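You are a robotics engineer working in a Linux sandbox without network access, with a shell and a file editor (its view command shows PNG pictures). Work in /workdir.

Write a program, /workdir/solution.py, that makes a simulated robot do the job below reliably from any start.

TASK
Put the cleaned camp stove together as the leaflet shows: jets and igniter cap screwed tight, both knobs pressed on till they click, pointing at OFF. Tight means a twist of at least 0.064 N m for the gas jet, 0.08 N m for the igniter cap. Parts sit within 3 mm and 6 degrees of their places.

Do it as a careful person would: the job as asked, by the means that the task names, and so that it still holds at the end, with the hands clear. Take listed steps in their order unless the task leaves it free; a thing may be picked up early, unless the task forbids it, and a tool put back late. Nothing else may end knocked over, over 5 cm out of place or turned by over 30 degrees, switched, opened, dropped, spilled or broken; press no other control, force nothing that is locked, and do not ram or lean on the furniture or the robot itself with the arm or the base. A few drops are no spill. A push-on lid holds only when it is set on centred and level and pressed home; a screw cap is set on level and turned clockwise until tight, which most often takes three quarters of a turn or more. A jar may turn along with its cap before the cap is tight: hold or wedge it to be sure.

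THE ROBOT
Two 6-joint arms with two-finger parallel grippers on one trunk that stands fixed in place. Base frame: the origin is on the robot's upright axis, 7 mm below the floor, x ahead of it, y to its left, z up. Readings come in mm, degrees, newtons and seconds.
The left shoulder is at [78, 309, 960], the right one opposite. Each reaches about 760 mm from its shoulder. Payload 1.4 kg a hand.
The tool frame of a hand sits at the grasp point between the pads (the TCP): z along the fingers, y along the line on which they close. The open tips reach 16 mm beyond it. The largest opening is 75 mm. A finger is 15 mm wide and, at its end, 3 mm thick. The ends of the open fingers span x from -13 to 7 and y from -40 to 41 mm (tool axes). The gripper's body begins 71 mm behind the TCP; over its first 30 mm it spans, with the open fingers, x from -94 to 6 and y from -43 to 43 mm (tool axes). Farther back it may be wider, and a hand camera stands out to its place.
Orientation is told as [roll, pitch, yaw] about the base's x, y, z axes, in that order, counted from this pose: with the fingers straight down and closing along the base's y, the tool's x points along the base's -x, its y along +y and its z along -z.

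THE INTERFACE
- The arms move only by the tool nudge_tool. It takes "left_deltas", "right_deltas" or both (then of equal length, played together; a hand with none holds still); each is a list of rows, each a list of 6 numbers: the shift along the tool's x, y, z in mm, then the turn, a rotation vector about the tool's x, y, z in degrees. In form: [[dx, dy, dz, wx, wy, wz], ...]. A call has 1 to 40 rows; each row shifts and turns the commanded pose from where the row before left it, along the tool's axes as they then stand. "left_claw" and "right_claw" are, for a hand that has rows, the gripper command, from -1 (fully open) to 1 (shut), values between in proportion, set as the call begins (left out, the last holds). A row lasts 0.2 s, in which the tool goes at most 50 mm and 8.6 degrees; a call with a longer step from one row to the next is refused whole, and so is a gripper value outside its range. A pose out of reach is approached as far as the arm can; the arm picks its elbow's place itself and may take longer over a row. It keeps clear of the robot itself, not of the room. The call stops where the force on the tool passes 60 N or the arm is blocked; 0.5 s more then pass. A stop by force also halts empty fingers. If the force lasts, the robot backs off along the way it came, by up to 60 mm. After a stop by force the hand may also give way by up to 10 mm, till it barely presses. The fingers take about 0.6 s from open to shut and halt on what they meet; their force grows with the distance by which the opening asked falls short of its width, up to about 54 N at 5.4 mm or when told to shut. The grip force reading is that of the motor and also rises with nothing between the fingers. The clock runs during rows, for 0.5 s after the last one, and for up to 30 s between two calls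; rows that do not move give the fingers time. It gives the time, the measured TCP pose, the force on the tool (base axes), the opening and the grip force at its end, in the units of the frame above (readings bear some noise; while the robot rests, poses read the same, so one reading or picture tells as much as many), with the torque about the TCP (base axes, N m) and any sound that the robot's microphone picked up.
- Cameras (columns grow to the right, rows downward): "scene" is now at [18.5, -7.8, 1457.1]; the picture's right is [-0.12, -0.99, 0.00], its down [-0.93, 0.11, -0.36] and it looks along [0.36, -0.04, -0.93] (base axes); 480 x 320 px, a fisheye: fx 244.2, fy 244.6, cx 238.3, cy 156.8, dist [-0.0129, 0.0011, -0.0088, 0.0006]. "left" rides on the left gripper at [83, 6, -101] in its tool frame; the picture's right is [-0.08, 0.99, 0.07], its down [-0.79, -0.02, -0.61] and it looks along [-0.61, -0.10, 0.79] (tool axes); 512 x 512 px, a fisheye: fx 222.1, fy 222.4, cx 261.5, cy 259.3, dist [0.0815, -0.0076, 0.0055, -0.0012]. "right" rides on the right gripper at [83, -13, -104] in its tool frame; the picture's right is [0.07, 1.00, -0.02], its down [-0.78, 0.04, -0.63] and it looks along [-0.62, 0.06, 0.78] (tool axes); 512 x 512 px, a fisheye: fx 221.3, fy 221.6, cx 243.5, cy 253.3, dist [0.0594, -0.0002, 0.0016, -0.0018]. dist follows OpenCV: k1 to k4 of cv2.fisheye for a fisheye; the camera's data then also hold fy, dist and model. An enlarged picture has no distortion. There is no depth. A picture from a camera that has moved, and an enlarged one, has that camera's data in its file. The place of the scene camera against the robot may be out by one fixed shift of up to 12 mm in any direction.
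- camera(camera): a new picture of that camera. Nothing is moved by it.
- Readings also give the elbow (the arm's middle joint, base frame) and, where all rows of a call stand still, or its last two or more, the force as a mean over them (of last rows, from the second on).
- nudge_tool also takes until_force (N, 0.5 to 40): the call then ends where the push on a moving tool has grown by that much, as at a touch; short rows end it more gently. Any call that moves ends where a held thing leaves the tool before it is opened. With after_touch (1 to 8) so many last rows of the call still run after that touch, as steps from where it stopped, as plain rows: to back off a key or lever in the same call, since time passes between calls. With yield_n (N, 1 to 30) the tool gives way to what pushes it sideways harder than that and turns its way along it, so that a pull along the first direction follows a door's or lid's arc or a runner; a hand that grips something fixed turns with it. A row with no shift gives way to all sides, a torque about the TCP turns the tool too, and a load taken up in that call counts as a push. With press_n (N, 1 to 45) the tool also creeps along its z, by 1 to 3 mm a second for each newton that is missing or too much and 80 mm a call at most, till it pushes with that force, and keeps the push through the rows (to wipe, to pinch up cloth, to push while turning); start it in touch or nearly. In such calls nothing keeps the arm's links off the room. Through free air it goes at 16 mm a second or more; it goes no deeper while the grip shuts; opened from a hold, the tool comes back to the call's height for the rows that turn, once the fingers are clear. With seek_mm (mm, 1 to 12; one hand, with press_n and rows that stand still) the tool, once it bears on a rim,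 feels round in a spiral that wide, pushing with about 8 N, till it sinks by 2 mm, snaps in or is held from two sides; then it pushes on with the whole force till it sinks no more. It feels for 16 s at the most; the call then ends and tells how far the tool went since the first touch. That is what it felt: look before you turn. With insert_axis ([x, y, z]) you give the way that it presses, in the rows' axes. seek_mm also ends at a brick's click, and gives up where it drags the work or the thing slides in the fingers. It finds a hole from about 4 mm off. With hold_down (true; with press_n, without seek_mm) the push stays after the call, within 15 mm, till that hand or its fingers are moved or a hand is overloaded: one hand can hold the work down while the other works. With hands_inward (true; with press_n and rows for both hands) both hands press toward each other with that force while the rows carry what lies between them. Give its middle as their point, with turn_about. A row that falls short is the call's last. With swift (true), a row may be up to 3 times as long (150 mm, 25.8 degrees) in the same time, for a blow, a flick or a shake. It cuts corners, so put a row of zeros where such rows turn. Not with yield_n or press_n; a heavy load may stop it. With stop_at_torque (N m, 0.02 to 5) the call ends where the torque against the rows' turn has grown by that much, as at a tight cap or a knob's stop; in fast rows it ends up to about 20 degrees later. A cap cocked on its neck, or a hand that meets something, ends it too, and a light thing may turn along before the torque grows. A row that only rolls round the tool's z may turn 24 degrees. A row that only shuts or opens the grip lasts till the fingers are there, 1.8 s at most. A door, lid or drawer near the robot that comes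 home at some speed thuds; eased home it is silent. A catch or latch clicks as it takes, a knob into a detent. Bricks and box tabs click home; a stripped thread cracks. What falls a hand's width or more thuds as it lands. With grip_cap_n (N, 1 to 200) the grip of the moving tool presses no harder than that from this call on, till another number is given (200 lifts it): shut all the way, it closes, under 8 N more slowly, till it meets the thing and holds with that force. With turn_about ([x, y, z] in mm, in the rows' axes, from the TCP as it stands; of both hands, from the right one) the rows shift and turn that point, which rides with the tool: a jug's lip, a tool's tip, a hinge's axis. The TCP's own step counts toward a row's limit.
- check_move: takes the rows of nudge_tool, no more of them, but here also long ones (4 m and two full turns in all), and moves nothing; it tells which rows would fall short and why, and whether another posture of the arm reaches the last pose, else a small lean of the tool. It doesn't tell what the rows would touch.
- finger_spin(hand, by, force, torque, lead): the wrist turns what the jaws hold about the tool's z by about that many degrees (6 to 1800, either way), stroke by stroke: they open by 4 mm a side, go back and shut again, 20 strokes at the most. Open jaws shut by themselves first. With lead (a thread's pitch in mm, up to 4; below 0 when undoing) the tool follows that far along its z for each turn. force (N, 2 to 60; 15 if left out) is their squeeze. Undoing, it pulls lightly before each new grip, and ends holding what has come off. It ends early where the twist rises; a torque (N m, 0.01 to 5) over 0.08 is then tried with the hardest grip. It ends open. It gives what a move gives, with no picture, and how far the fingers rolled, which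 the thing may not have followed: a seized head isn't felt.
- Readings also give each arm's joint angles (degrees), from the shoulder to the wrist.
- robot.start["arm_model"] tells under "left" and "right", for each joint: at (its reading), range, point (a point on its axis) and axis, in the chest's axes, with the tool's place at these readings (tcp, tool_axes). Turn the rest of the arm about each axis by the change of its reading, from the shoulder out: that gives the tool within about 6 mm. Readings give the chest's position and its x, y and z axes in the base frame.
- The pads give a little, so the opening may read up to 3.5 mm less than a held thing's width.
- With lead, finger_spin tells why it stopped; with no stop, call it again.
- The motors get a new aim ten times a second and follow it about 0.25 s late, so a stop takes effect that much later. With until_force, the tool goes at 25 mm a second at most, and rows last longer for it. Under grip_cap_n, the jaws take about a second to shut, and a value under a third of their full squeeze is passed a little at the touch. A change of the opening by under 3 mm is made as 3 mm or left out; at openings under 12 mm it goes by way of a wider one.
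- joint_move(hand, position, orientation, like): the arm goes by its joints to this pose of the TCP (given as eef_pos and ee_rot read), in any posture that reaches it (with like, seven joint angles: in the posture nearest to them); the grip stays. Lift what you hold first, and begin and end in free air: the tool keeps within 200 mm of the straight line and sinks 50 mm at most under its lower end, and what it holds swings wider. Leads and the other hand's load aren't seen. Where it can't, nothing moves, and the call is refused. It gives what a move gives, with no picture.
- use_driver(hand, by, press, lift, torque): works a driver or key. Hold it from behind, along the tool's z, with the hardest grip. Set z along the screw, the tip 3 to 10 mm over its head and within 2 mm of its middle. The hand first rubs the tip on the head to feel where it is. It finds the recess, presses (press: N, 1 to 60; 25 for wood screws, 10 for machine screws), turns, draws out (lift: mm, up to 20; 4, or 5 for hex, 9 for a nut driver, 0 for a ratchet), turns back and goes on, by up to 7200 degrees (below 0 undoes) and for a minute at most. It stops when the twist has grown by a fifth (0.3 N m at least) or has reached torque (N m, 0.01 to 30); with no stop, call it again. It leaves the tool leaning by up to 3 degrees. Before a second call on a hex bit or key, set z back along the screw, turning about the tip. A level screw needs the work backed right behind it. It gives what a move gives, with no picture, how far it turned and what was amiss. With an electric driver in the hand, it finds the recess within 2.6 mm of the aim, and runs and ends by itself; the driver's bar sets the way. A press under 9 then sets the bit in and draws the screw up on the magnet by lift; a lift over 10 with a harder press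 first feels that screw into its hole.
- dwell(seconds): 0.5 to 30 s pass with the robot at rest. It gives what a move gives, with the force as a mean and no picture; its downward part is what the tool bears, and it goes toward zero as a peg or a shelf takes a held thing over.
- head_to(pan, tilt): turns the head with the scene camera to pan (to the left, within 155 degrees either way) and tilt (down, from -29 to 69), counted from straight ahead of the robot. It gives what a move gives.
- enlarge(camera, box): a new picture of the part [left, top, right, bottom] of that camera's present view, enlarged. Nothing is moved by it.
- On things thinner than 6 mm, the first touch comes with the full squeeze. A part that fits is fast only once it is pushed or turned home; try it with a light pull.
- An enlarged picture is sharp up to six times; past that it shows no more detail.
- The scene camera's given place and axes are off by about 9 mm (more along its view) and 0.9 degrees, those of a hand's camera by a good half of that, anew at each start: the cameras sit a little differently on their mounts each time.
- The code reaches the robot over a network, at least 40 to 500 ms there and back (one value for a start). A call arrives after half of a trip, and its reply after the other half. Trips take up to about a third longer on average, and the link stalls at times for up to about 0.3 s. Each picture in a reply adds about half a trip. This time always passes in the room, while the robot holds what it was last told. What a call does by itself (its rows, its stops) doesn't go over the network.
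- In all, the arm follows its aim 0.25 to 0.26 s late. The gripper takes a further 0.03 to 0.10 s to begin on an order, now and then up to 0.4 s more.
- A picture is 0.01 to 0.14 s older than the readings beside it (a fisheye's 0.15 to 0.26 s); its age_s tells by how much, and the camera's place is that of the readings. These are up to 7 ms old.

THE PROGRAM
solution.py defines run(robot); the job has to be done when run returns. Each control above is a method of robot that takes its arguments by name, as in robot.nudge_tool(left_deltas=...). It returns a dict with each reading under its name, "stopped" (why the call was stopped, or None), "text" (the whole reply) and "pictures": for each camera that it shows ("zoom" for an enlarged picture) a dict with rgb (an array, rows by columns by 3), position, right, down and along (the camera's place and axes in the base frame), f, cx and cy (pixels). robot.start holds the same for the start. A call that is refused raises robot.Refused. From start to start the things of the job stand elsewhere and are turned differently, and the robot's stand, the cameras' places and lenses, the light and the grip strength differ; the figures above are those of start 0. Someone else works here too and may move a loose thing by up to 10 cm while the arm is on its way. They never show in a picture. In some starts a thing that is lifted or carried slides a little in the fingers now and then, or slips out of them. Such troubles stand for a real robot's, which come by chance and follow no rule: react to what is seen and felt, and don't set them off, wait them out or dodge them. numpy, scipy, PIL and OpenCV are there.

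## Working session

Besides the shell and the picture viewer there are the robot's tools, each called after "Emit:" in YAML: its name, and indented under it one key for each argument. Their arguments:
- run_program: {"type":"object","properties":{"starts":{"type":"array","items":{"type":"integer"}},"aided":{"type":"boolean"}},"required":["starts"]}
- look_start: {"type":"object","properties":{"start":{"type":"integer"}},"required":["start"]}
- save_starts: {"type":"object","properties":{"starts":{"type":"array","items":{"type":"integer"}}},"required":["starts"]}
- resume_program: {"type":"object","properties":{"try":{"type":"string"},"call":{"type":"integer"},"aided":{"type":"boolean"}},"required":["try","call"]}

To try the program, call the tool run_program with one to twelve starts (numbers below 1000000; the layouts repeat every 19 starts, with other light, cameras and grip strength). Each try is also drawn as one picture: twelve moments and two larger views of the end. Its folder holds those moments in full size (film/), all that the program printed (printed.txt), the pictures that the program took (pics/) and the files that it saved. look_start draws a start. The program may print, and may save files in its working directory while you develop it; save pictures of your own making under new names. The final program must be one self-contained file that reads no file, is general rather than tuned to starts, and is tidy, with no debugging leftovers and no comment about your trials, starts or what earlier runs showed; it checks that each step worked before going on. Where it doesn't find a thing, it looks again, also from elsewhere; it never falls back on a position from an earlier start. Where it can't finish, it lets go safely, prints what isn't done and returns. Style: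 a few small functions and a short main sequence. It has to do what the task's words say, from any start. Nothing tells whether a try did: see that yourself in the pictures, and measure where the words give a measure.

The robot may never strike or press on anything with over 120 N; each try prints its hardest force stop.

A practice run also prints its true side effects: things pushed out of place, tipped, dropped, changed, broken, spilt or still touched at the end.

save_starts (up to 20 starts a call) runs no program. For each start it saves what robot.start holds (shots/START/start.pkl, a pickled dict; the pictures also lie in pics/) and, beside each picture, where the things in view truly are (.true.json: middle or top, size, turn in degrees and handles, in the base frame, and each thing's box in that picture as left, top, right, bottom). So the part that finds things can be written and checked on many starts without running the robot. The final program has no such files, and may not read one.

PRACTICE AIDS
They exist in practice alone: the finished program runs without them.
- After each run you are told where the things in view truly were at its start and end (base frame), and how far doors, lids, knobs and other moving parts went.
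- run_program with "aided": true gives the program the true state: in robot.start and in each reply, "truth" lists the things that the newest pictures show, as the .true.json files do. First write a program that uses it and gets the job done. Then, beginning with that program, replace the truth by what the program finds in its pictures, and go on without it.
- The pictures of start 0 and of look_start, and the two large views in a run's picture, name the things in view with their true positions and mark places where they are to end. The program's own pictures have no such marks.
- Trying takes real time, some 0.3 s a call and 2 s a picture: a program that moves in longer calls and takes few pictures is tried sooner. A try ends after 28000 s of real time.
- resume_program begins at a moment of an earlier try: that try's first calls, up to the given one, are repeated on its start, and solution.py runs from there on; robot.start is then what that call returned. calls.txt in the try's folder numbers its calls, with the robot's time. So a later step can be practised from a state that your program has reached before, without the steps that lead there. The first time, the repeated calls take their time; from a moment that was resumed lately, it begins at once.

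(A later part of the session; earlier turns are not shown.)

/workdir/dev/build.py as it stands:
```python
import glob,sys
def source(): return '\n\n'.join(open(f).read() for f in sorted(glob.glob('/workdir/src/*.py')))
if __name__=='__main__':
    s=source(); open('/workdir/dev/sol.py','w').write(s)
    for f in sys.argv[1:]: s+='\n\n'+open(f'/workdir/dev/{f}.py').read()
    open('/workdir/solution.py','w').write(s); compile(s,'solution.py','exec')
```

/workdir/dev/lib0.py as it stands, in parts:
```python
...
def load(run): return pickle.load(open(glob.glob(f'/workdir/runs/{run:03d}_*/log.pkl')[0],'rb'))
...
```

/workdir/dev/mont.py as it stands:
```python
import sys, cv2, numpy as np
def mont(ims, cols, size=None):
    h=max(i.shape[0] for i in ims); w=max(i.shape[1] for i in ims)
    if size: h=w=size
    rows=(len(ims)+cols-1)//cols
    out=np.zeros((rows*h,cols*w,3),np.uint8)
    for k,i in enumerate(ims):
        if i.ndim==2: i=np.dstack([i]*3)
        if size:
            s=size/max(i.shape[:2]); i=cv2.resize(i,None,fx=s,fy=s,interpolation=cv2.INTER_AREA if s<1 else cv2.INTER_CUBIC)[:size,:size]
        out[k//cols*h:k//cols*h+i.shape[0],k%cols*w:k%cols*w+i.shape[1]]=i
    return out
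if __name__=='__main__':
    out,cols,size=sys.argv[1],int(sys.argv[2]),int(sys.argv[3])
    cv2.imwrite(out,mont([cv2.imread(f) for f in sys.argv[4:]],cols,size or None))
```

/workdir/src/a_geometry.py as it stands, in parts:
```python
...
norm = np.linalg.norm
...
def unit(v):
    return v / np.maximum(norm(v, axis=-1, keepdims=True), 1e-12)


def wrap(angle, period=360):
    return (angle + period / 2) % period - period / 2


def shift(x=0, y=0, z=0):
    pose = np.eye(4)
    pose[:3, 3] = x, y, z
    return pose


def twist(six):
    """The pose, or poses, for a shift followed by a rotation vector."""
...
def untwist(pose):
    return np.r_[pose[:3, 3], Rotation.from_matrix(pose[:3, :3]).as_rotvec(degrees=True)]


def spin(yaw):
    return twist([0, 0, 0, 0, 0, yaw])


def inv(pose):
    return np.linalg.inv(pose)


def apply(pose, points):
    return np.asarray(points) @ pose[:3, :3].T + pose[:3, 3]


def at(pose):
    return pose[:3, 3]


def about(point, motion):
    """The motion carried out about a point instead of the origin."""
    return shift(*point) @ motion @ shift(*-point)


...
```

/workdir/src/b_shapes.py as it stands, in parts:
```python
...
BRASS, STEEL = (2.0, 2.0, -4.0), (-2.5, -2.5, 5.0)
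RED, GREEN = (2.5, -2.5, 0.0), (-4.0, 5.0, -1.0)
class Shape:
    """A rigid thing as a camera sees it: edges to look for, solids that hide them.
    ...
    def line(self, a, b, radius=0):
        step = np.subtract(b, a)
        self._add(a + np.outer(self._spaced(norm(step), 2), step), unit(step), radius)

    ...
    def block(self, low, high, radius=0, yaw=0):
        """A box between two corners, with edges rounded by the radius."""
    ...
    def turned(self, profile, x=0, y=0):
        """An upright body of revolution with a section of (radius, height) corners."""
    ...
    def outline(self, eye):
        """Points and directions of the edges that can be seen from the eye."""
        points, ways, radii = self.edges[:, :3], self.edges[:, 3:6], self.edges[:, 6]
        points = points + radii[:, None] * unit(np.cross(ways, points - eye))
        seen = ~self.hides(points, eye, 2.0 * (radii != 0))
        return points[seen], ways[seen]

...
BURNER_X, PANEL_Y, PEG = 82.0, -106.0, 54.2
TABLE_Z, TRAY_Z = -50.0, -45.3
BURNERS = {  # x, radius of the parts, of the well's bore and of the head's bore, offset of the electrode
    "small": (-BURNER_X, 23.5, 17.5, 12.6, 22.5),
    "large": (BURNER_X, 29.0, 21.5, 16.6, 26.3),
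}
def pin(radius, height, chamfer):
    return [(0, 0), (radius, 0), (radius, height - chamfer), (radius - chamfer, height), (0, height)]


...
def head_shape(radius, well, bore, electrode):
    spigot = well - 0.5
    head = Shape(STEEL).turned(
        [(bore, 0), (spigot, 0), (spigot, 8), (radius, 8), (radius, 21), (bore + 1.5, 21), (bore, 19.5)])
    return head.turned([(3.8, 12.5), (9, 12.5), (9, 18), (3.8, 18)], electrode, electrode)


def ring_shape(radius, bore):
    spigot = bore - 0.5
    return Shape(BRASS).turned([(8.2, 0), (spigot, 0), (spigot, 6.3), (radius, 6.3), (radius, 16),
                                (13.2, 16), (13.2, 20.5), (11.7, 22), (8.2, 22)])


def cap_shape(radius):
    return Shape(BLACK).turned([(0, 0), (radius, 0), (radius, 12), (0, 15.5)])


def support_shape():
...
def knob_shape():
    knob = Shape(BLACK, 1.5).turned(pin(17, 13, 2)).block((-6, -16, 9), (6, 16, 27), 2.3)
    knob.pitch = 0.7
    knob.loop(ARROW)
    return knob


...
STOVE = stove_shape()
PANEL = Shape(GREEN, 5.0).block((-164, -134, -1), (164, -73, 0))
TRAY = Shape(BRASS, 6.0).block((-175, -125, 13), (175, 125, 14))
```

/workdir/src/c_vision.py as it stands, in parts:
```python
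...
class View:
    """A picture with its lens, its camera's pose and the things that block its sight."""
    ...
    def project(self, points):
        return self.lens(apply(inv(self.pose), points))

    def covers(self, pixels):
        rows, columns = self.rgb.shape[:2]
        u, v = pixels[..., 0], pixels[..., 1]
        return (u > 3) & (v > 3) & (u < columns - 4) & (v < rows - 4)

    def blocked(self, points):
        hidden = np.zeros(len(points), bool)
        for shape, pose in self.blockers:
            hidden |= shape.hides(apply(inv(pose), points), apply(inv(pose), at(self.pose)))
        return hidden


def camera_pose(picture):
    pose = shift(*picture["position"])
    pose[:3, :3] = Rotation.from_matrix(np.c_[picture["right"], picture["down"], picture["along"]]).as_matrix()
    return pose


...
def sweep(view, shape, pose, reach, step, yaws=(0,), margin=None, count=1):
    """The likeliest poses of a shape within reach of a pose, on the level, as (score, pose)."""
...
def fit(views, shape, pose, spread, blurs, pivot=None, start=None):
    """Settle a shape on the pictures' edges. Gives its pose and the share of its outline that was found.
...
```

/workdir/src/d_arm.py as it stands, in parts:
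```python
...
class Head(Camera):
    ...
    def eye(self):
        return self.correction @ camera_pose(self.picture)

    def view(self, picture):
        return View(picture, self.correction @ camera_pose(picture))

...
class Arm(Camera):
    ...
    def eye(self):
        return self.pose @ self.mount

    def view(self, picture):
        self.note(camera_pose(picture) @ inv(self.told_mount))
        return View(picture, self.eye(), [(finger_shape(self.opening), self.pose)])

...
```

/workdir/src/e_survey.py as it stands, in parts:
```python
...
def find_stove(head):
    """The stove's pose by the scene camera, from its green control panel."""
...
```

```bash
cd /workdir && cat dev/vis0.py; python3 -c "
import pickle
d=pickle.load(open('runs/009_start2/scene.pkl','rb'))
for t in d['truth']: print(t)
"; ls runs/009_start2 runs/009_start2/pics
```

```text
from lib0 import *
def unit(v): return v/np.maximum(np.linalg.norm(v,axis=-1,keepdims=True),1e-12)
class Shape:
    """edges: rows of point(3), tangent(3), rho, label"""
    def __init__(s): s.E=[]; s.solids=[]; s.names=[]
    def add(s,P,t,rho,name):
        if name not in s.names: s.names.append(name)
        n=len(P); s.E.append(np.c_[P,np.broadcast_to(t,P.shape),np.broadcast_to(rho,n),np.full(n,s.names.index(name))])
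    def line(s,a,b,n,rho=0,name=''):
        a,b=np.array(a,float),np.array(b,float); P=a+(b-a)*((np.arange(n)+.5)/n)[:,None]
        for sg in ((1,-1) if np.any(rho) else (1,)): s.add(P,unit(b-a),sg*np.asarray(rho),name)
    def circle(s,x,y,r,z,n,rho=0,name=''):
        a=(np.arange(n)+.5)/n*2*np.pi
        for sg in ((1,-1) if rho else (1,)): s.add(np.c_[x+r*np.cos(a),y+r*np.sin(a),np.full(n,z)],np.c_[-np.sin(a),np.cos(a),0*a],sg*rho,name)
    def lathe(s,x,y,prof,n,name='',m=4,skip=()):
        prof=np.array(prof,float)
        for i,(r,z) in enumerate(prof):
            if r!=0 and i not in skip: s.circle(x,y,r,z,n,name=f'{name}.c{i}')
        for i,(a,b) in enumerate(zip(prof,prof[1:])):
            if a[0]==b[0] and b[1]>a[1]: s.line((x,y,a[1]),(x,y,b[1]),m,a[0],name=f'{name}.s{i}')
        s.solid_lathe(x,y,prof)
    def solid_lathe(s,x,y,prof):
        prof=np.array(prof,float)
        R=prof[:,0].max(); z0,z1=prof[:,1].min(),prof[:,1].max()
        tab=np.zeros((int((z1-z0)*20)+2,int(R*1.42*20)+2),np.uint8)
        cv2.fillPoly(tab,[np.round((prof-[0,z0])*20).astype(np.int32)],1)
        s.solids.append((np.array([x,y,(z0+z1)/2]),np.array([R,R,(z1-z0)/2]),cv2.erode(np.pad(tab,((3,3),(0,0))),np.ones((5,5),np.uint8))[3:-3]))
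    def box(s,lo,hi,n,rho=0,name=''):
        lo,hi=np.array(lo,float),np.array(hi,float); c=(lo+hi)/2; h=(hi-lo)/2-rho
        for k in range(3):
            if not n[k]: continue
            for u in(-1,1):
                for v in(-1,1):
                    s.line(c+h*np.roll([-1,u,v],k),c+h*np.roll([1,u,v],k),n[k],rho,name=f'{name}.{k}{u}{v}')
        s.solids.append((c,h+rho,rho))
    def edges(s): return np.concatenate(s.E)
    def hides(s,P,eye,back=0):
        """P in shape frame"""
        d=eye-P; L=np.linalg.norm(d,axis=1); d=d/L[:,None]; d[np.abs(d)<1e-9]=1e-9
        out=np.zeros(len(P),bool)
        for c,h,form in s.solids:
            a,b=(c-h+.1-P)/d,(c+h-.1-P)/d
            t0=np.maximum(np.minimum(a,b).max(1),-back); t1=np.minimum(np.maximum(a,b).min(1),L)
            k=np.flatnonzero((t1>t0)&~out)
            if not len(k): continue
            t=t0[k,None]+(t1-t0)[k,None]*np.linspace(0.02,.98,30)
            Q=P[k,None]-c+t[...,None]*d[k,None]
            if np.ndim(form): ins=form[((Q[...,2]+h[2])*20).astype(int),(np.hypot(Q[...,0],Q[...,1])*20).astype(int)]>0
            else: ins=np.linalg.norm(np.maximum(np.abs(Q)-h+form,0),axis=-1)<=max(form-.1,0)
            out[k]=ins.any(1)
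        return out
def outline(E,eye):
    return E[:,:3]+E[:,6:7]*unit(np.cross(E[:,3:6],E[:,:3]-eye))
def visible(shape,E,eye):
    P=outline(E,eye)
    return ~shape.hides(P,eye,np.where(E[:,6]!=0,1.5,0))
def sample(img,uv):
    sh=uv.shape[:-1]; uv=uv.reshape(-1,sh[-1],2).astype(np.float32)
    o=np.concatenate([cv2.remap(img,uv[i:i+30000],None,cv2.INTER_LINEAR,borderMode=cv2.BORDER_REPLICATE) for i in range(0,len(uv),30000)])
    return o.reshape(sh+img.shape[2:])
def prep(cam):
    if not hasattr(cam,'img'):
        cam.img=cv2.GaussianBlur(cam.rgb.astype(np.float32),(0,0),0.6 if cam.dist is not None else 0.9)
    return cam.img
def inview(cam,Pc,uv,m=4):
    h,w=cam.rgb.shape[:2]
    ok=(uv[:,0]>m)&(uv[:,1]>m)&(uv[:,0]<w-1-m)&(uv[:,1]<h-1-m)&(Pc[:,2]>0.3*np.linalg.norm(Pc,axis=1))
    if hasattr(cam,'mask'):
        k=np.flatnonzero(ok); ok[k]=~cam.mask[uv[k,1].astype(int),uv[k,0].astype(int)]
    return ok
def search(cam,uv,nrm,L,K=5):
    img=prep(cam); L=int(np.ceil(L))+2
    s=np.arange(-L,L+1); tan=nrm[:,::-1]*[1,-1]
    pr=sum(sample(img,uv[:,None]+s[None,:,None]*nrm[:,None]+k*tan[:,None]) for k in(-1.2,0,1.2))/3
    g=np.linalg.norm(pr[:,2:]-pr[:,:-2],axis=-1)
    a,b,c=g[:,:-2],g[:,1:-1],g[:,2:]
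    st=np.where((b>a)&(b>=c),b/(pr[:,2:-2].mean(-1)+20),0); off=s[2:-2]+np.clip(0.5*(a-c)/np.minimum(a-2*b+c,-1e-6),-.5,.5)
    k=np.argsort(-st,axis=1)[:,:K]; st=np.take_along_axis(st,k,1); off=np.take_along_axis(off,k,1)
    st=np.maximum(st-0.06,0)
    return off,st/(st+0.3)
def measure(cam,shape,M,L,E=None,extra=None):
    """M: shape->camera"""
    E=shape.edges() if E is None else E
    eye=inv(M)[:3,3]; P=outline(E,eye); Pc=ap(M,P); uv=cam.projc(Pc)
    k=np.flatnonzero(inview(cam,Pc,uv)); k=k[visible(shape,E[k],eye)]
    if extra is not None: k=k[~extra(Pc[k])]
    tan=unit(cam.projc(ap(M,P[k]+0.05*E[k,3:6]))-uv[k]); nrm=tan[:,::-1]*[1,-1]
    if not len(k): return k,uv[k],nrm,np.zeros((0,5)),np.zeros((0,5))
    off,w=search(cam,uv[k],nrm,L)
    return k,uv[k],nrm,off,w
def assign(d,off,w,sig):
    p=w*np.exp(-0.5*((off-d[:,None])/sig)**2); tot=p.sum(1)
    return (p*off).sum(1)/np.maximum(tot,1e-9),tot/(tot+0.15)
def fit(cams,shape,M,sigs=(6,4,2.5,1.5,1,0.7),E=None):
    E=shape.edges() if E is None else E
    for sig in sigs:
        ms=[(c,sig if c.dist is not None else max(sig*1.3,(sig-0.6)*c.f/222))for c in cams]
        ms=[(c,sg)+measure(c,shape,M,3*sg,E) for c,sg in ms]
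        for it in range(4):
            H=np.eye(6)*1e-3; g=np.zeros(6); sc=0;n=0
            for c,sg,k,uv,nrm,off,w in ms:
                Pc=ap(M,outline(E[k],inv(M)[:3,3])); u0=c.projc(Pc)
                d=((u0-uv)*nrm).sum(1)
                G=np.stack([((c.projc(Pc+0.01*e)-u0)*nrm).sum(1)/0.01 for e in np.eye(3)],1)
                Jm=np.c_[G,np.radians(np.cross(Pc,G))]
                t,ww=assign(d,off,w,sg); sc+=ww.sum(); n+=len(ww); ww=ww/sg**2
                H+=Jm.T@(Jm*ww[:,None]); g+=Jm.T@(ww*(t-d))
            M=tw(1.3*np.linalg.solve(H,g))@M
    return M,sc/max(n,1),H
def draw(cam,shape,M,scale=1,col=(255,0,255),img=None,extra=None):
    img=cv2.resize(cam.rgb,None,fx=scale,fy=scale,interpolation=cv2.INTER_CUBIC) if img is None else img
    k,uv,nrm,off,w=measure(cam,shape,M,2,extra=extra)
    for u,n in zip((uv+.5)*scale-.5,nrm):
        t=n[::-1]*[1,-1]*1.2
        cv2.line(img,tuple(np.round((u-t)*16).astype(int)),tuple(np.round((u+t)*16).astype(int)),col,1,cv2.LINE_AA,4)
    return img
SP=dict(bw=165,bz=-45,bx=83,plx=159.5,plf=-75.5,plb=68,plt=1.,bf=-137.5,bb=70.,rho=4.,wS=23.,wL=27.,wh=7.5,wt=3.5,wc=1.2,seatr=6.5,seath=3,studr=3.,studh=11,studc=.9,
  eSx=22,eSy=22,eLx=25.5,eLy=25.5,er=2.5,eh=28,ec=1.7,peg=55,pegr=4,pegh=9,pegs=6,pegt=1.5,shx=83,shy=-110,shr=3.2,shh=13,shc=1.,bossr=10,bossh=8,bossc=1.)
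def stove(p):
    globals().update({'_'+k:v for k,v in p.items()})
    s=Shape()
    s.box((-_bw,_bf,_bz),(_bw,_bb,-_plt),(50,32,0),_rho,'body')
    c=[(-_plx,_plf,0),(_plx,_plf,0),(_plx,_plb,0),(-_plx,_plb,0)]
    for i in range(4): s.line(c[i],c[(i+1)%4],(80,36)[i%2],name=f'plate{i}')
    for sg,w,ex,ey in((-1,_wS,_eSx,_eSy),(1,_wL,_eLx,_eLy)):
        x=sg*_bx
        s.lathe(x,0,[(w,0),(w,_wh),(w-_wt+_wc,_wh),(w-_wt,_wh-_wc),(w-_wt,0)],40,'well',2)
        s.lathe(x,0,[(0,0),(_seatr,0),(_seatr,_seath),(_studr,_seath),(_studr,_studh-_studc),(_studr-_studc,_studh),(0,_studh)],12,'stud',3)
        s.lathe(x+ex,ey,[(0,0),(_er,0),(_er,_eh-_ec),(1.0,_eh),(0,_eh)],6,'elec',10)
        for u in(-1,1):
            for v in(-1,1): s.lathe(x+u*_peg,v*_peg,[(0,0),(_pegr,0),(_pegr,_pegs),(_pegt,_pegh),(0,_pegh)],10,'peg',2)
        s.lathe(sg*_shx,_shy,[(0,-_plt),(_shr,-_plt),(_shr,_shh-_shc),(_shr-_shc,_shh),(0,_shh)],10,'shaft',5)
    s.lathe(0,_shy,[(0,-_plt),(_bossr,-_plt),(_bossr,_bossh-_bossc),(_bossr-_bossc,_bossh),(0,_bossh)],24,'boss',3)
    return s
def green(rgb):
    l=np.log(cv2.GaussianBlur(rgb.astype(np.float32),(0,0),1)+8)
    return np.clip((l[...,1]-0.7*l[...,0]-0.3*l[...,2]-0.08)/0.15,0,1)
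def coarse(cam,M):
    gx,gy=np.meshgrid(np.arange(-190,191,5.),np.arange(-134,66,5.)); P=np.c_[gx.ravel(),gy.ravel(),0*gx.ravel()]
    P=P[(np.abs(P[:,0])<164)]
    lab=((np.abs(P[:,0])>160)|(P[:,1]<-75)).astype(float)
    gx,gy=np.meshgrid(np.arange(-260,261,7.),np.arange(-220,170,7.)); Q=np.c_[gx.ravel(),gy.ravel(),0*gx.ravel()-48]
    b=Shape(); b.box((-165,-137,-49),(165,70,0),(0,0,0))
    G=green(cam.rgb)
    for sig in(14,8,4,2):
        g=cv2.GaussianBlur(G,(0,0),sig)
        Qv=Q[~b.hides(Q,inv(M)[:3,3])]; A=np.r_[P,Qv]; la=np.r_[lab,np.zeros(len(Qv))]
        Pc=ap(M,A); ok=inview(cam,Pc,cam.projc(Pc),10); Pc=Pc[ok]; la=la[ok]; w=150/np.linalg.norm(Pc,axis=1)
        f=lambda x:np.r_[(sample(g,cam.projc(ap(tw(x),Pc))[None])[0]-la)*w,x/[4,4,4,3,3,3]*sig/4]
        x=np.zeros(6)
        for it in range(10):
            r=f(x); Jm=np.stack([(f(x+e*.3)-f(x-e*.3))/.6 for e in np.eye(6)],1); x-=np.linalg.lstsq(Jm,r,rcond=None)[0]*.7
        M=tw(x)@M
    return M
from scipy.spatial import ConvexHull
def _hull(s,V):
    V=np.array(V,float); eq=np.unique(ConvexHull(V).equations.round(4),axis=0); s.solids.append((None,None,eq))
Shape.hull=_hull
_old=Shape.hides
def _hides(s,P,eye,back=0):
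    t=Shape(); t.solids=[x for x in s.solids if x[0] is not None]; out=_old(t,P,eye,back)
    d=eye-P; L=np.linalg.norm(d,axis=1); d=d/L[:,None]
    for c,h,eq in s.solids:
        if c is None:
            a=d@eq[:,:3].T; b=P@eq[:,:3].T+eq[:,3]+.08; a[np.abs(a)<1e-9]=1e-9; tt=-b/a
            out|=np.maximum(np.where(a<0,tt,-1e9).max(1),-back)<np.minimum(np.where(a>0,tt,1e9).min(1),L)
    return out
Shape.hides=_hides
def calib(run,views,h,Xfix=None):
    st=load(run)['start']; V=[v for v in views if v['run']==run and v['h']==h and v['sc']>.45 and (run!=8 or v['sc']>.54)]; K=Kin(st,h)
    X0=inv(read_pose(st,h))@Cam(st['pictures'][h]).T
    qq=lambda c,r:K.ik(c.T@inv(X0),np.array(r[h+'_joint angles'])[J])[0]
    Q=[qq(v['cams'][0],v['r']) for v in V]; S=V[0]['S']@T(p=[0,0,0 if run==8 else 3])
    def f(x): return np.r_[np.ravel([wt(inv(K.fk(q+x[:6])@X0@tw(x[6:12]))@S@tw(x[12:18])@inv(v['M']))/[.8,.8,.8,.15,.15,.15] for v,q in zip(V,Q)]),x/np.r_[[2]*6,[4]*3,[.4]*3,1,1,1,.01,.01,.4]]
    x=least_squares(f,np.zeros(18)).x
    return (lambda c,r:K.fk(qq(c,r)+x[:6])@X0@tw(x[6:12])),X0@tw(x[6:12]),x
{'name': 'camp stove', 'centre': [641.0, -65.0, 781.0], 'size': [330.0, 233.0, 76.0], 'yaw': -162.0, 'tilt': 0, 'foot_top_z': [743.0, 819.0]}
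{'name': 'small burner head', 'centre': [584.0, 240.0, 759.0], 'size': [55.0, 55.0, 21.0], 'yaw': 65.0, 'tilt': 0, 'foot_top_z': [748.0, 769.0]}
{'name': 'small flame ring', 'centre': [514.0, 200.0, 759.0], 'size': [47.0, 47.0, 22.0], 'yaw': -112.0, 'tilt': 0, 'foot_top_z': [748.0, 770.0]}
{'name': 'small burner cap', 'centre': [504.0, 296.0, 756.0], 'size': [47.0, 47.0, 16.0], 'yaw': -90.0, 'tilt': 0, 'foot_top_z': [748.0, 764.0]}
{'name': 'pan support', 'centre': [717.0, 229.0, 775.0], 'size': [130.0, 130.0, 54.0], 'yaw': 98.0, 'tilt': 0, 'foot_top_z': [748.0, 802.0]}
{'name': 'large burner head', 'centre': [558.0, -351.0, 759.0], 'size': [64.0, 64.0, 21.0], 'yaw': -29.0, 'tilt': 0, 'foot_top_z': [748.0, 769.0]}
{'name': 'large flame ring', 'centre': [479.0, -447.0, 759.0], 'size': [58.0, 58.0, 22.0], 'yaw': 29.0, 'tilt': 0, 'foot_top_z': [748.0, 770.0]}
{'name': 'large burner cap', 'centre': [480.0, -373.0, 756.0], 'size': [58.0, 58.0, 16.0], 'yaw': -5.0, 'tilt': 0, 'foot_top_z': [748.0, 764.0]}
{'name': 'pan support', 'centre': [696.0, -362.0, 775.0], 'size': [130.0, 130.0, 54.0], 'yaw': -85.0, 'tilt': 0, 'foot_top_z': [748.0, 802.0]}
{'name': 'gas jet', 'centre': [595.0, 141.0, 756.0], 'size': [14.0, 14.0, 16.0], 'yaw': -27.0, 'tilt': 0, 'foot_top_z': [748.0, 764.0]}
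{'name': 'gas knob', 'centre': [518.0, 134.0, 762.0], 'size': [34.0, 34.0, 27.0], 'yaw': -89.0, 'tilt': 0, 'foot_top_z': [748.0, 775.0]}
{'name': 'gas jet', 'centre': [542.0, -277.0, 756.0], 'size': [14.0, 14.0, 16.0], 'yaw': -20.0, 'tilt': 0, 'foot_top_z': [748.0, 764.0]}
{'name': 'gas knob', 'centre': [479.0, -265.0, 762.0], 'size': [34.0, 34.0, 27.0], 'yaw': -165.0, 'tilt': 0, 'foot_top_z': [748.0, 775.0]}
{'name': 'igniter cap', 'centre': [552.0, 295.0, 758.0], 'size': [26.0, 26.0, 20.0], 'yaw': -57.0, 'tilt': 0, 'foot_top_z': [748.0, 768.0]}
runs/009_start2:
calls.txt
film
film.png
pics
printed.txt
scene.pkl
solution.py

runs/009_start2/pics:
000_left.json
000_left.png
000_right.json
000_right.png
000_scene.json
000_scene.png
002_scene.json
002_scene.png
003_zoom.json
003_zoom.png
004_scene.json
004_scene.png
005_zoom.json
005_zoom.png
006_zoom.json
006_zoom.png
007_zoom.json
007_zoom.png
```

```bash
cd /workdir && python3 - <<'E'
import pickle,cv2,sys
sys.path.insert(0,'dev')
from mont import mont
ims=[]
for s in (2,4,7):
    d=pickle.load(open(f'runs/009_start{s}/scene.pkl','rb'))
    ims+=[p['rgb'][...,::-1] for p in d['P']]
cv2.imwrite('/tmp/m.png',mont(ims,4))
E
```

```text
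(no output)
```

View /tmp/m.png

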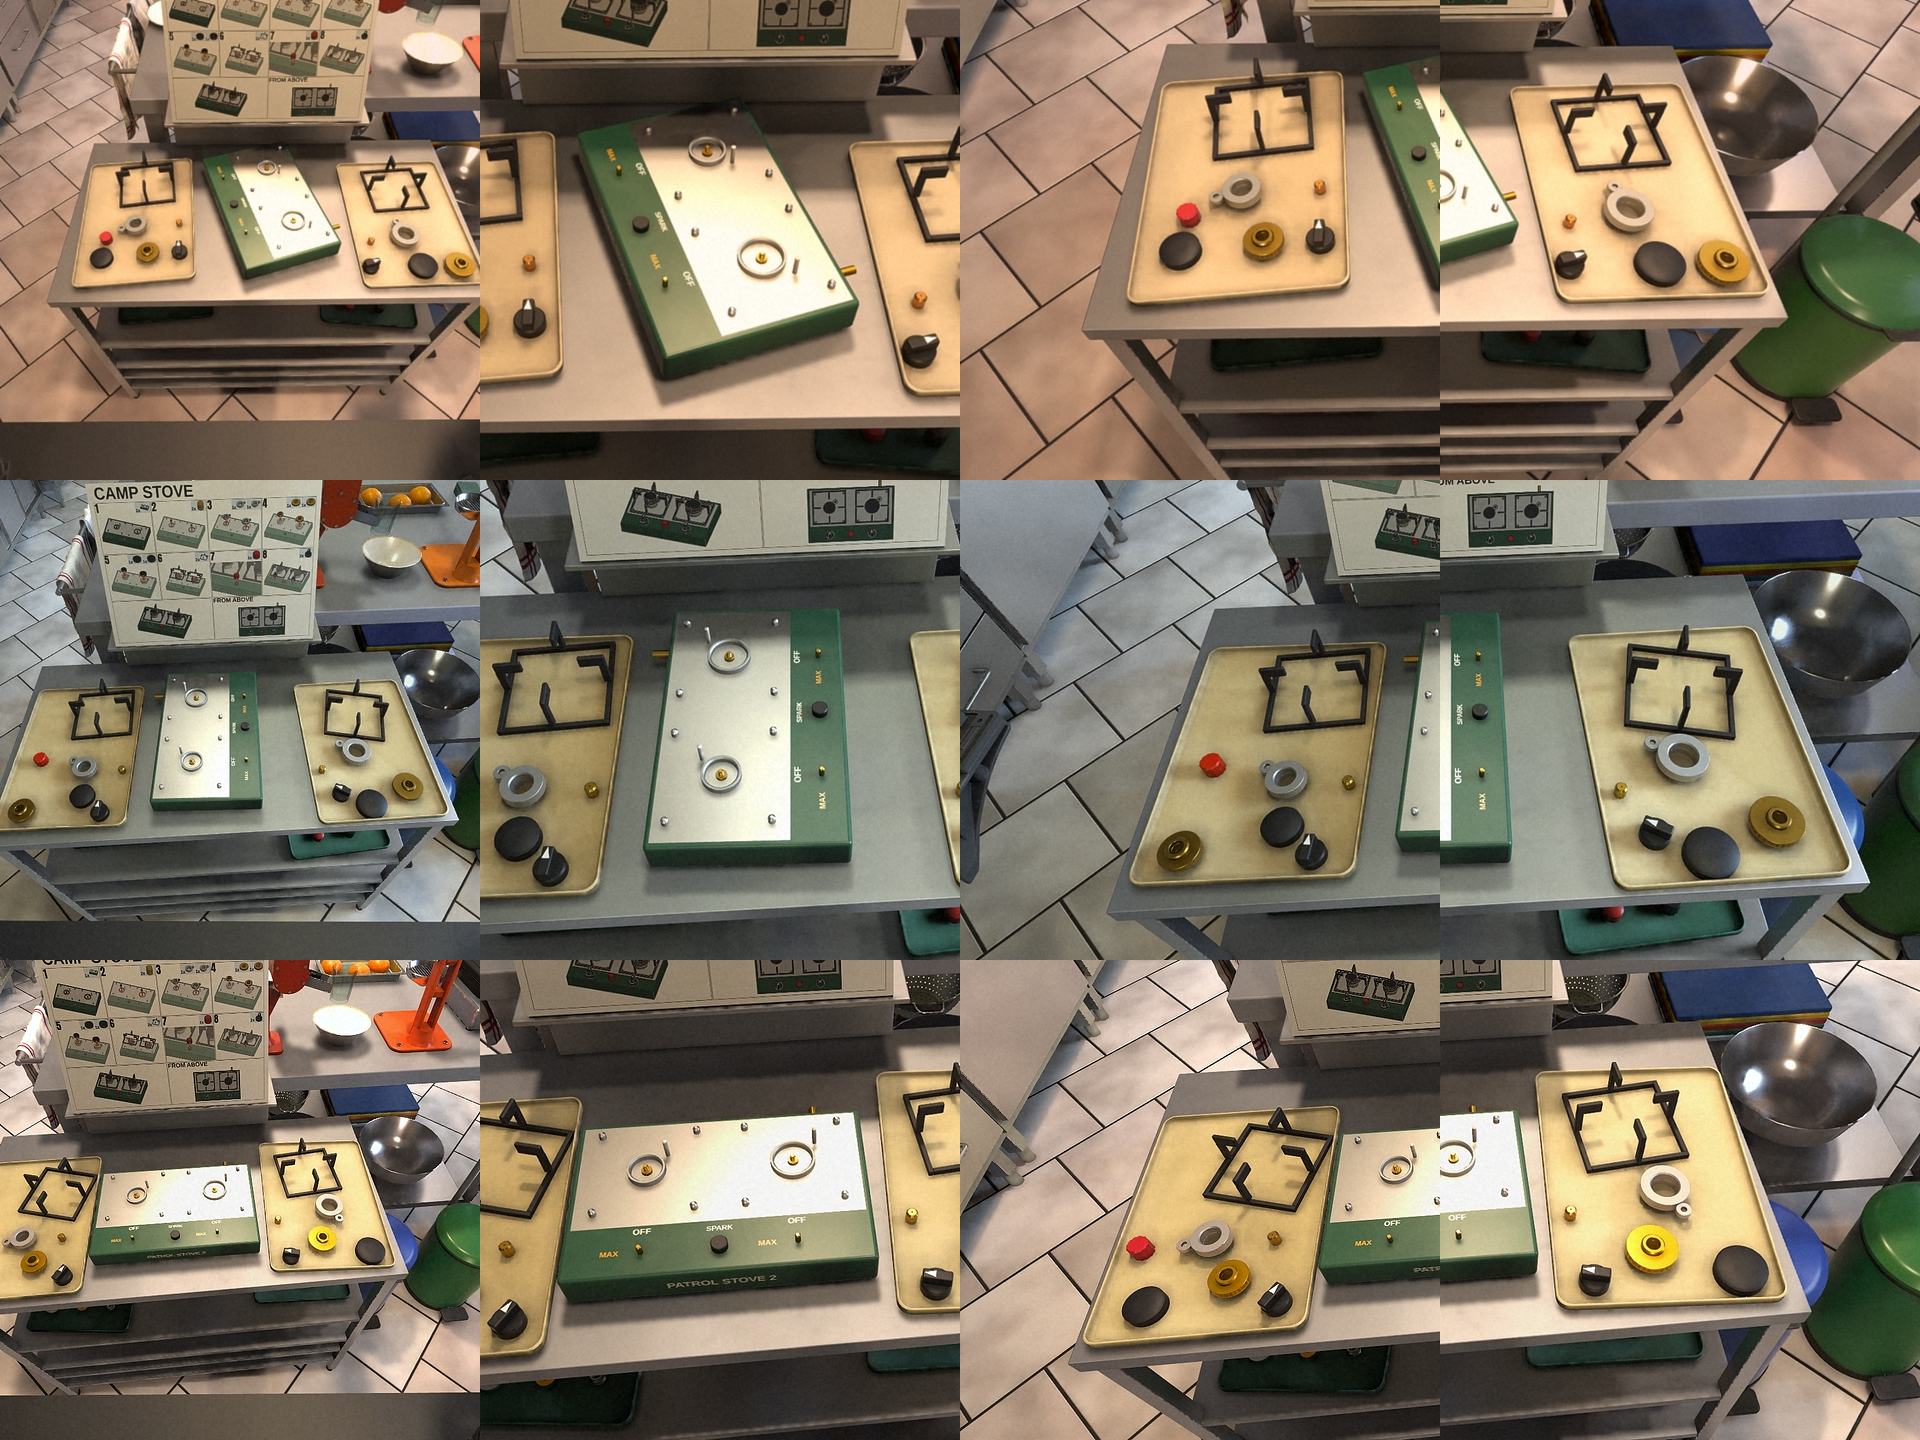

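```bash
cd /workdir && cat > dev/tools.py <<'E'
import sys,pickle,glob,time
sys.path.insert(0,'/workdir/dev')
import build
exec(compile(build.source(),'sol','exec'))
from mont import mont
np.set_printoptions(precision=2,suppress=True,linewidth=180)
def draw(view,items,scale=1,col=(255,0,255),img=None):
    if img is None: img=cv2.resize(np.uint8(np.clip(view.rgb,0,255)),None,fx=scale,fy=scale,interpolation=cv2.INTER_CUBIC)[...,::-1].copy()
    for shape,pose in items:
        p,w=shape.outline(apply(inv(pose),at(view.pose))); P=apply(pose,p); W=w@pose[:3,:3].T
        ok=view.covers(view.project(P))&~view.blocked(P); P,W=P[ok],W[ok]
        uv=view.project(P); t=unit(view.project(P+.05*W)-uv)*1.0
        for u,d in zip((uv+.5)*scale-.5,t):
            cv2.line(img,tuple(np.round((u-d)*16).astype(int)),tuple(np.round((u+d)*16).astype(int)),col,1,cv2.LINE_AA,4)
    return img
def true_pose(t):
    n=t['name']; P=shift(t['centre'][0],t['centre'][1],t['foot_top_z'][0])@spin(t['yaw'])
    if n=='camp stove': return P@shift(0,20,50)
    if 'head' in n: return P@shift(-3.5,-3.5,0)
    return P
E
cat > dev/t_scene.py <<'E'
from tools import *
class FakeHead:
    def __init__(s,P): s.P=list(P)
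    def close_view(s,*a): p=s.P.pop(0); s.last=View(p,camera_pose(p)); return s.last
ims=[]
for f in sorted(glob.glob('/workdir/runs/*/scene.pkl')):
    d=pickle.load(open(f,'rb')); h=FakeHead(d['P']); t=time.time()
    S,sc=find_stove(h); T=true_pose(d['truth'][0])
    print(f.split('/')[-2],round(sc,2),untwist(inv(T)@S),round(time.time()-t,1))
    ims.append(draw(h.last,[(STOVE,S)],1.3))
cv2.imwrite('/tmp/m.png',mont(ims,3))
E
cd dev && python3 t_scene.py
```

```text
009_start2 0.67 [-29.33   9.53  17.74   0.26   1.52   0.14] 1.0
009_start4 0.68 [ -1.21 -12.55  -6.07  -0.98   0.49   0.03] 1.0
009_start7 0.69 [-15.18   3.13  16.02  -0.02   0.24   0.31] 1.0
```

View /tmp/m.png

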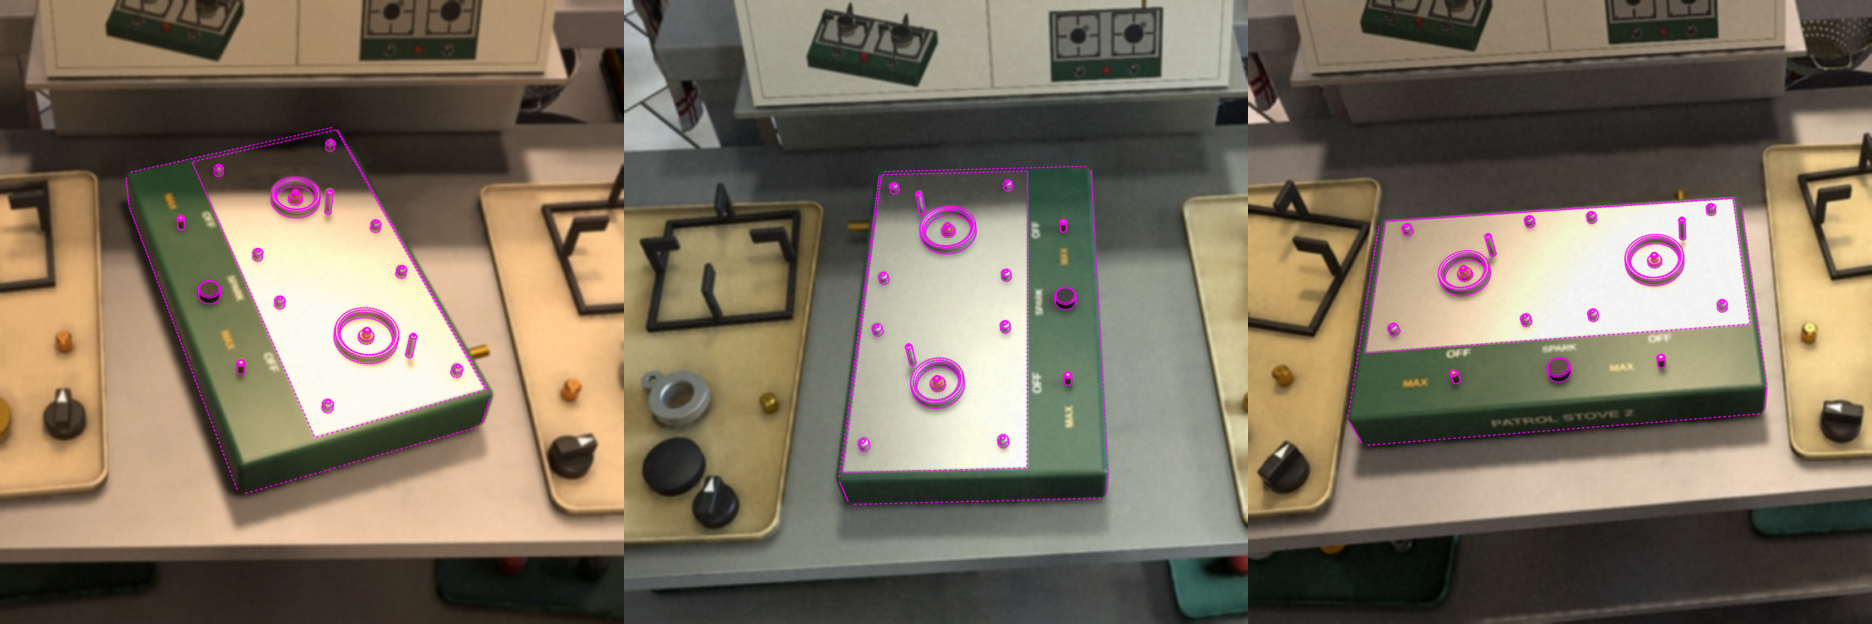

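```bash
cd /workdir && python3 - <<'E'
s=open('src/b_shapes.py').read()
s=s.replace('''TRAY = Shape(BRASS, 6.0).block((-175, -125, 13), (175, 125, 14))
''','''TRAY = Shape(BRASS, 6.0).block((-175, -125, 13), (175, 125, 14))


@dataclass(eq=False)
class Part:
    kind: str
    shape: Shape
    radius: float
    height: float
    homes: list  # the poses on the stove that it may end in
    period: int = 0  # the turn after which it looks the same; 0 for a round part
    pose: np.ndarray = None


def leaflet():
    """The parts, in the order in which they go on."""
    small, large = BURNERS.values()
    jet, support, knob = Shape(BRASS, 1.0).turned(pin(6.85, 16, 2)), support_shape(), knob_shape()
    sides = (-BURNER_X, BURNER_X)
    return [
        *(Part("gas jet", jet, 7, 16, [shift(x, 0, 4.2) for x in sides]) for _ in sides),
        *(Part("burner head", head_shape(*sizes), sizes[0], 21, [shift(x)], 360) for x, *sizes in (small, large)),
        *(Part("flame ring", ring_shape(r, bore), r, 22, [shift(x, 0, 14.7)]) for x, r, _, bore, _ in (small, large)),
        *(Part("burner cap", cap_shape(r), r, 15.5, [shift(x, 0, 30.7)]) for x, r, *_ in (small, large)),
        *(Part("pan support", support, 65, 54, [shift(x) for x in sides], 90) for _ in sides),
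        Part("igniter cap", Shape(RED, 1.5).turned(pin(12.75, 20, 2)), 13, 20, [shift(0, PANEL_Y)]),
        *(Part("gas knob", knob, 17, 27, [shift(x, PANEL_Y) for x in sides], 360) for _ in sides),
    ]
''')
open('src/b_shapes.py','w').write(s)
E
cat > dev/t_parts.py <<'E'
from tools import *
class FakeHead:
    def __init__(s,P): s.P=list(P); s.correction=np.eye(4)
    def close_view(s,*a): p=s.P.pop(0); s.last=View(p,s.correction@camera_pose(p)); return s.last
def level(pose):
    return twist([0,0,0,*np.degrees(np.cross(pose[:3,2],(0,0,1)))])
ims=[]
for f in sorted(glob.glob('/workdir/runs/*/scene.pkl')):
    d=pickle.load(open(f,'rb')); h=FakeHead(d['P']); t=time.time()
    S,sc=find_stove(h); T=true_pose(d['truth'][0])
    print(f,untwist(inv(T)@about(at(h.last.pose),level(S))@S))
    h.correction=T@inv(S); S=T
    for side in(1,-1):
        v=h.close_view(); items=[]
        c=shift(560,apply(S,(0,-20,0))[1]+side*310,S[2,3]+TABLE_Z)
        sc,tray=sweep(v,TRAY,c,90,10,range(-12,13,4))[0]
        sc2,tray=sweep(v,TRAY,tray,12,2,np.arange(-4,4.1,.5),margin=3)[0]
        tray,s3=fit([v],TRAY,tray,(5,5,1,.1,.1,2),(3,2))
        print('tray',round(sc,2),round(sc2,2),round(s3,2),untwist(tray)); items.append((TRAY,tray))
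        seen=set()
        for p in leaflet():
            if id(p.shape) in seen: continue
            seen.add(id(p.shape)); t=time.time(); o=[]
            for sc,P in sweep(v,p.shape,tray@shift(0,0,TRAY_Z-TABLE_Z),172,4,range(0,90,5) if p.period==90 else (0,),margin=2.5,count=3):
                sc2,P=sweep(v,p.shape,P,4,1,range(0,360,10) if p.period==360 else range(-3,4) if p.period else (0,),margin=2)[0]
                P,s3=fit([v],p.shape,P,(3,3,.5,.1,.1,5),(2,1.2,.8))
                tr=min(d['truth'][1:],key=lambda t:norm(at(true_pose(t))-at(P))); e=untwist(inv(true_pose(tr))@P)
                ok=p.kind in tr['name'] and abs(tr['size'][0]-(7 if 'head' in p.kind else 0)-2*p.radius)<3 and norm(e[:2])<8
                o.append(f"{sc:.2f} {sc2:.2f} {s3:.2f} "+(f"OK {norm(e[:2]):.1f} {wrap(e[5],p.period) if p.period else 0:.0f}" if ok else tr['name'][-8:]))
                if ok: items.append((p.shape,P))
            print(f'  {p.kind:12s}{p.radius:5}',' | '.join(o),round(time.time()-t,1))
        ims.append(draw(v,items,1.3))
cv2.imwrite('/tmp/m.png',mont(ims,3))
E
cd dev && python3 t_parts.py
```

```text
/workdir/runs/009_start2/scene.pkl [-11.31   6.5    1.42   0.     0.     0.14]
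tray 0.65 0.58 0.74 [617.02 235.39 741.7   -0.05   0.01   5.15]
  gas jet         7 0.91 0.93 0.69 OK 1.3 0 | 0.60 0.66 0.43 ame ring | 0.58 0.66 0.41 ame ring 0.1
  burner head  23.5 0.34 0.47 0.58 OK 1.5 -0 | 0.32 0.32 0.30 rner cap | 0.28 0.33 0.23 gas knob 0.3
  burner head  29.0 0.23 0.23 0.28 gas knob | 0.20 0.26 0.22 gas knob | 0.19 0.20 0.33 ner head 0.3
  flame ring   23.5 0.97 0.96 0.60 OK 1.6 0 | 0.34 0.35 0.31  support | 0.29 0.24 0.19 gas jet 0.1
  flame ring   29.0 0.41 0.38 0.39 ame ring | 0.32 0.38 0.40 ame ring | 0.30 0.25 0.27  support 0.1
  burner cap   23.5 0.91 0.94 0.73 OK 1.2 0 | 0.71 0.68 0.64 ame ring | 0.45 0.43 0.45 gas knob 0.1
  burner cap   29.0 0.46 0.41 0.41 ame ring | 0.43 0.41 0.34 rner cap | 0.36 0.32 0.36  support 0.1
  pan support    65 0.81 0.87 0.68 OK 1.7 0 | 0.40 0.41 0.47  support | 0.38 0.43 0.54  support 1.2
  igniter cap    13 0.94 0.90 0.69 OK 0.6 0 | 0.22 0.23 0.31  support | 0.21 0.20 0.29  support 0.1
  gas knob       17 0.84 0.89 0.61 OK 1.4 -177 | 0.60 0.58 0.45  support | 0.58 0.64 0.54  support 0.3
tray 0.62 0.56 0.78 [ 610.34 -365.31  742.76    0.01    0.01    1.68]
  gas jet         7 0.92 0.94 0.72 OK 4.0 0 | 0.74 0.73 0.57 gas jet | 0.51 0.52 0.29 ame ring 0.1
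  burner head  23.5 0.42 0.37 0.25 rner cap | 0.36 0.32 0.38 ner head | 0.23 0.25 0.24 ame ring 0.3
  burner head  29.0 0.31 0.42 0.59 OK 5.1 0 | 0.28 0.31 0.41 rner cap | 0.24 0.29 0.24 gas jet 0.3
  flame ring   23.5 0.57 0.54 0.33 ame ring | 0.52 0.53 0.51 ame ring | 0.38 0.39 0.31 ame ring 0.1
  flame ring   29.0 0.96 0.96 0.66 OK 4.8 0 | 0.43 0.36 0.39 ame ring | 0.35 0.30 0.38 ame ring 0.1
  burner cap   23.5 0.45 0.46 0.54 gas knob | 0.44 0.42 0.28 ame ring | 0.44 0.41 0.44 ame ring 0.1
  burner cap   29.0 0.94 0.95 0.77 OK 4.9 0 | 0.52 0.54 0.66 ame ring | 0.47 0.47 0.37  support 0.1
  pan support    65 0.85 0.92 0.60 OK 4.2 -0 | 0.26 0.33 0.34  support | 0.25 0.24 0.24  support 1.2
  igniter cap    13 0.20 0.18 0.28 gas jet | 0.19 0.17 0.16 ame ring | 0.16 0.15 0.18 gas knob 0.1
  gas knob       17 0.85 0.92 0.59 OK 3.8 -168 | 0.70 0.67 0.50  support | 0.59 0.50 0.48  support 0.3
/workdir/runs/009_start4/scene.pkl [ 4.66 -0.91 -0.15 -0.    0.    0.03]
tray 0.86 0.66 0.77 [514.03 365.07 751.67   0.06   0.01   2.27]
  gas jet         7 0.93 0.95 0.73 OK 3.6 0 | 0.69 0.69 0.35 iter cap | 0.63 0.62 0.43  support 0.1
  burner head  23.5 0.62 0.76 0.66 OK 5.0 -1 | 0.48 0.40 0.47 rner cap | 0.27 0.26 0.29 rner cap 0.3
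  burner head  29.0 0.35 0.33 0.34 ner head | 0.32 0.38 0.22  support | 0.32 0.35 0.31 rts tray 0.3
  flame ring   23.5 0.90 0.95 0.66 OK 6.7 0 | 0.44 0.38 0.42  support | 0.39 0.40 0.29 ame ring 0.1
  flame ring   29.0 0.43 0.40 0.31 ame ring | 0.41 0.40 0.46 ame ring | 0.34 0.30 0.17 gas knob 0.1
  burner cap   23.5 0.93 0.95 0.78 OK 5.2 0 | 0.83 0.80 0.67 ame ring | 0.47 0.47 0.51  support 0.1
  burner cap   29.0 0.45 0.40 0.36 ame ring | 0.43 0.42 0.42 rner cap | 0.37 0.34 0.45 gas knob 0.1
  pan support    65 0.84 0.88 0.66 OK 3.6 -0 | 0.30 0.28 0.31  support | 0.26 0.27 0.38  support 1.3
  igniter cap    13 0.94 0.96 0.73 OK 6.6 0 | 0.22 0.20 0.38 iter cap | 0.19 0.19 0.52 ame ring 0.1
  gas knob       17 0.73 0.88 0.64 OK 4.1 168 | 0.70 0.68 0.51  support | 0.58 0.63 0.56 ame ring 0.3
tray 0.76 0.78 0.76 [ 522.97 -243.22  749.98    0.05    0.01    3.38]
  gas jet         7 0.95 0.97 0.68 OK 2.8 0 | 0.55 0.52 0.31 ame ring | 0.54 0.56 0.32 ame ring 0.1
  burner head  23.5 0.40 0.42 0.37 ner head | 0.36 0.33 0.26 rner cap | 0.34 0.40 0.38  support 0.3
  burner head  29.0 0.52 0.65 0.68 OK 3.4 -2 | 0.34 0.32 0.25 ame ring | 0.33 0.31 0.39 rner cap 0.4
  flame ring   23.5 0.49 0.45 0.47 ame ring | 0.37 0.36 0.23 ame ring | 0.36 0.36 0.24 rts tray 0.1
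  flame ring   29.0 0.92 0.94 0.67 OK 5.2 0 | 0.29 0.28 0.17 ame ring | 0.28 0.29 0.32 ame ring 0.1
  burner cap   23.5 0.49 0.48 0.37 rner cap | 0.45 0.44 0.37  support | 0.44 0.38 0.45 ame ring 0.1
  burner cap   29.0 0.82 0.83 0.72 OK 4.1 0 | 0.74 0.73 0.70 ame ring | 0.41 0.41 0.31  support 0.1
  pan support    65 0.81 0.94 0.72 OK 4.0 -0 | 0.30 0.35 0.35  support | 0.29 0.34 0.36  support 1.2
  igniter cap    13 0.25 0.25 0.48 ame ring | 0.23 0.19 0.29 ame ring | 0.21 0.19 0.38 ner head 0.1
  gas knob       17 0.70 0.93 0.57 OK 4.2 161 | 0.68 0.68 0.46  support | 0.65 0.62 0.49 ner head 0.3
/workdir/runs/009_start7/scene.pkl [-12.37   3.42  15.87  -0.     0.     0.31]
tray 0.8 0.69 0.78 [524.38 428.13 742.63  -0.     0.04   5.29]
  gas jet         7 0.98 0.98 0.71 OK 2.5 0 | 0.90 0.88 0.41 ame ring | 0.85 0.81 0.47 ame ring 0.1
  burner head  23.5 0.52 0.67 0.64 OK 2.0 1 | 0.40 0.35 0.46 rner cap | 0.27 0.19 0.33 gas knob 0.3
  burner head  29.0 0.32 0.35 0.41 ner head | 0.23 0.25 0.22 gas knob | 0.21 0.26 0.41 rts tray 0.4
  flame ring   23.5 1.00 1.00 0.62 OK 1.4 0 | 0.44 0.44 0.26 rner cap | 0.43 0.38 0.33  support 0.1
  flame ring   29.0 0.45 0.44 0.43 ame ring | 0.32 0.27 0.37  support | 0.29 0.29 0.15 gas jet 0.1
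  burner cap   23.5 0.96 0.97 0.79 OK 2.0 0 | 0.73 0.76 0.69 ame ring | 0.44 0.43 0.39 gas knob 0.1
  burner cap   29.0 0.48 0.45 0.39 rner cap | 0.47 0.44 0.46 ame ring | 0.42 0.41 0.42  support 0.1
  pan support    65 0.91 0.95 0.68 OK 2.3 0 | 0.26 0.25 0.31 gas jet | 0.26 0.26 0.39  support 1.2
  igniter cap    13 0.96 0.97 0.70 OK 1.5 0 | 0.26 0.34 0.39 iter cap | 0.25 0.25 0.34 iter cap 0.1
  gas knob       17 0.85 0.92 0.58 OK 2.2 -179 | 0.60 0.63 0.49  support | 0.53 0.47 0.36 gas knob 0.3
tray 0.76 0.72 0.79 [ 583.44 -189.69  742.01    0.02    0.03    2.  ]
  gas jet         7 0.70 0.68 0.24 ame ring | 0.68 0.67 0.55 OK 5.8 0 | 0.54 0.61 0.25 ame ring 0.1
  burner head  23.5 0.37 0.33 0.22 rner cap | 0.36 0.44 0.48 ner head | 0.35 0.40 0.18 rner cap 0.3
  burner head  29.0 0.51 0.66 0.68 OK 3.7 -0 | 0.34 0.31 0.35  support | 0.33 0.32 0.37 rner cap 0.3
  flame ring   23.5 0.74 0.71 0.38 ame ring | 0.44 0.45 0.52 ame ring | 0.38 0.34 0.26 rner cap 0.1
  flame ring   29.0 0.98 0.99 0.69 OK 3.4 0 | 0.35 0.31 0.17 rner cap | 0.34 0.34 0.25 ame ring 0.1
  burner cap   23.5 0.45 0.49 0.45  support | 0.44 0.41 0.18 gas knob | 0.42 0.41 0.30 gas knob 0.1
  burner cap   29.0 0.90 0.95 0.75 OK 3.0 0 | 0.45 0.41 0.49 gas knob | 0.42 0.39 0.24 gas knob 0.1
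  pan support    65 0.92 0.95 0.70 OK 3.1 -0 | 0.35 0.35 0.30  support | 0.28 0.27 0.38  support 1.2
  igniter cap    13 0.24 0.24 0.57 ame ring | 0.21 0.19 0.39 ner head | 0.16 0.16 0.26 gas knob 0.1
  gas knob       17 0.81 0.73 0.52 OK 3.1 138 | 0.67 0.72 0.48  support | 0.64 0.62 0.40 gas knob 0.3
```

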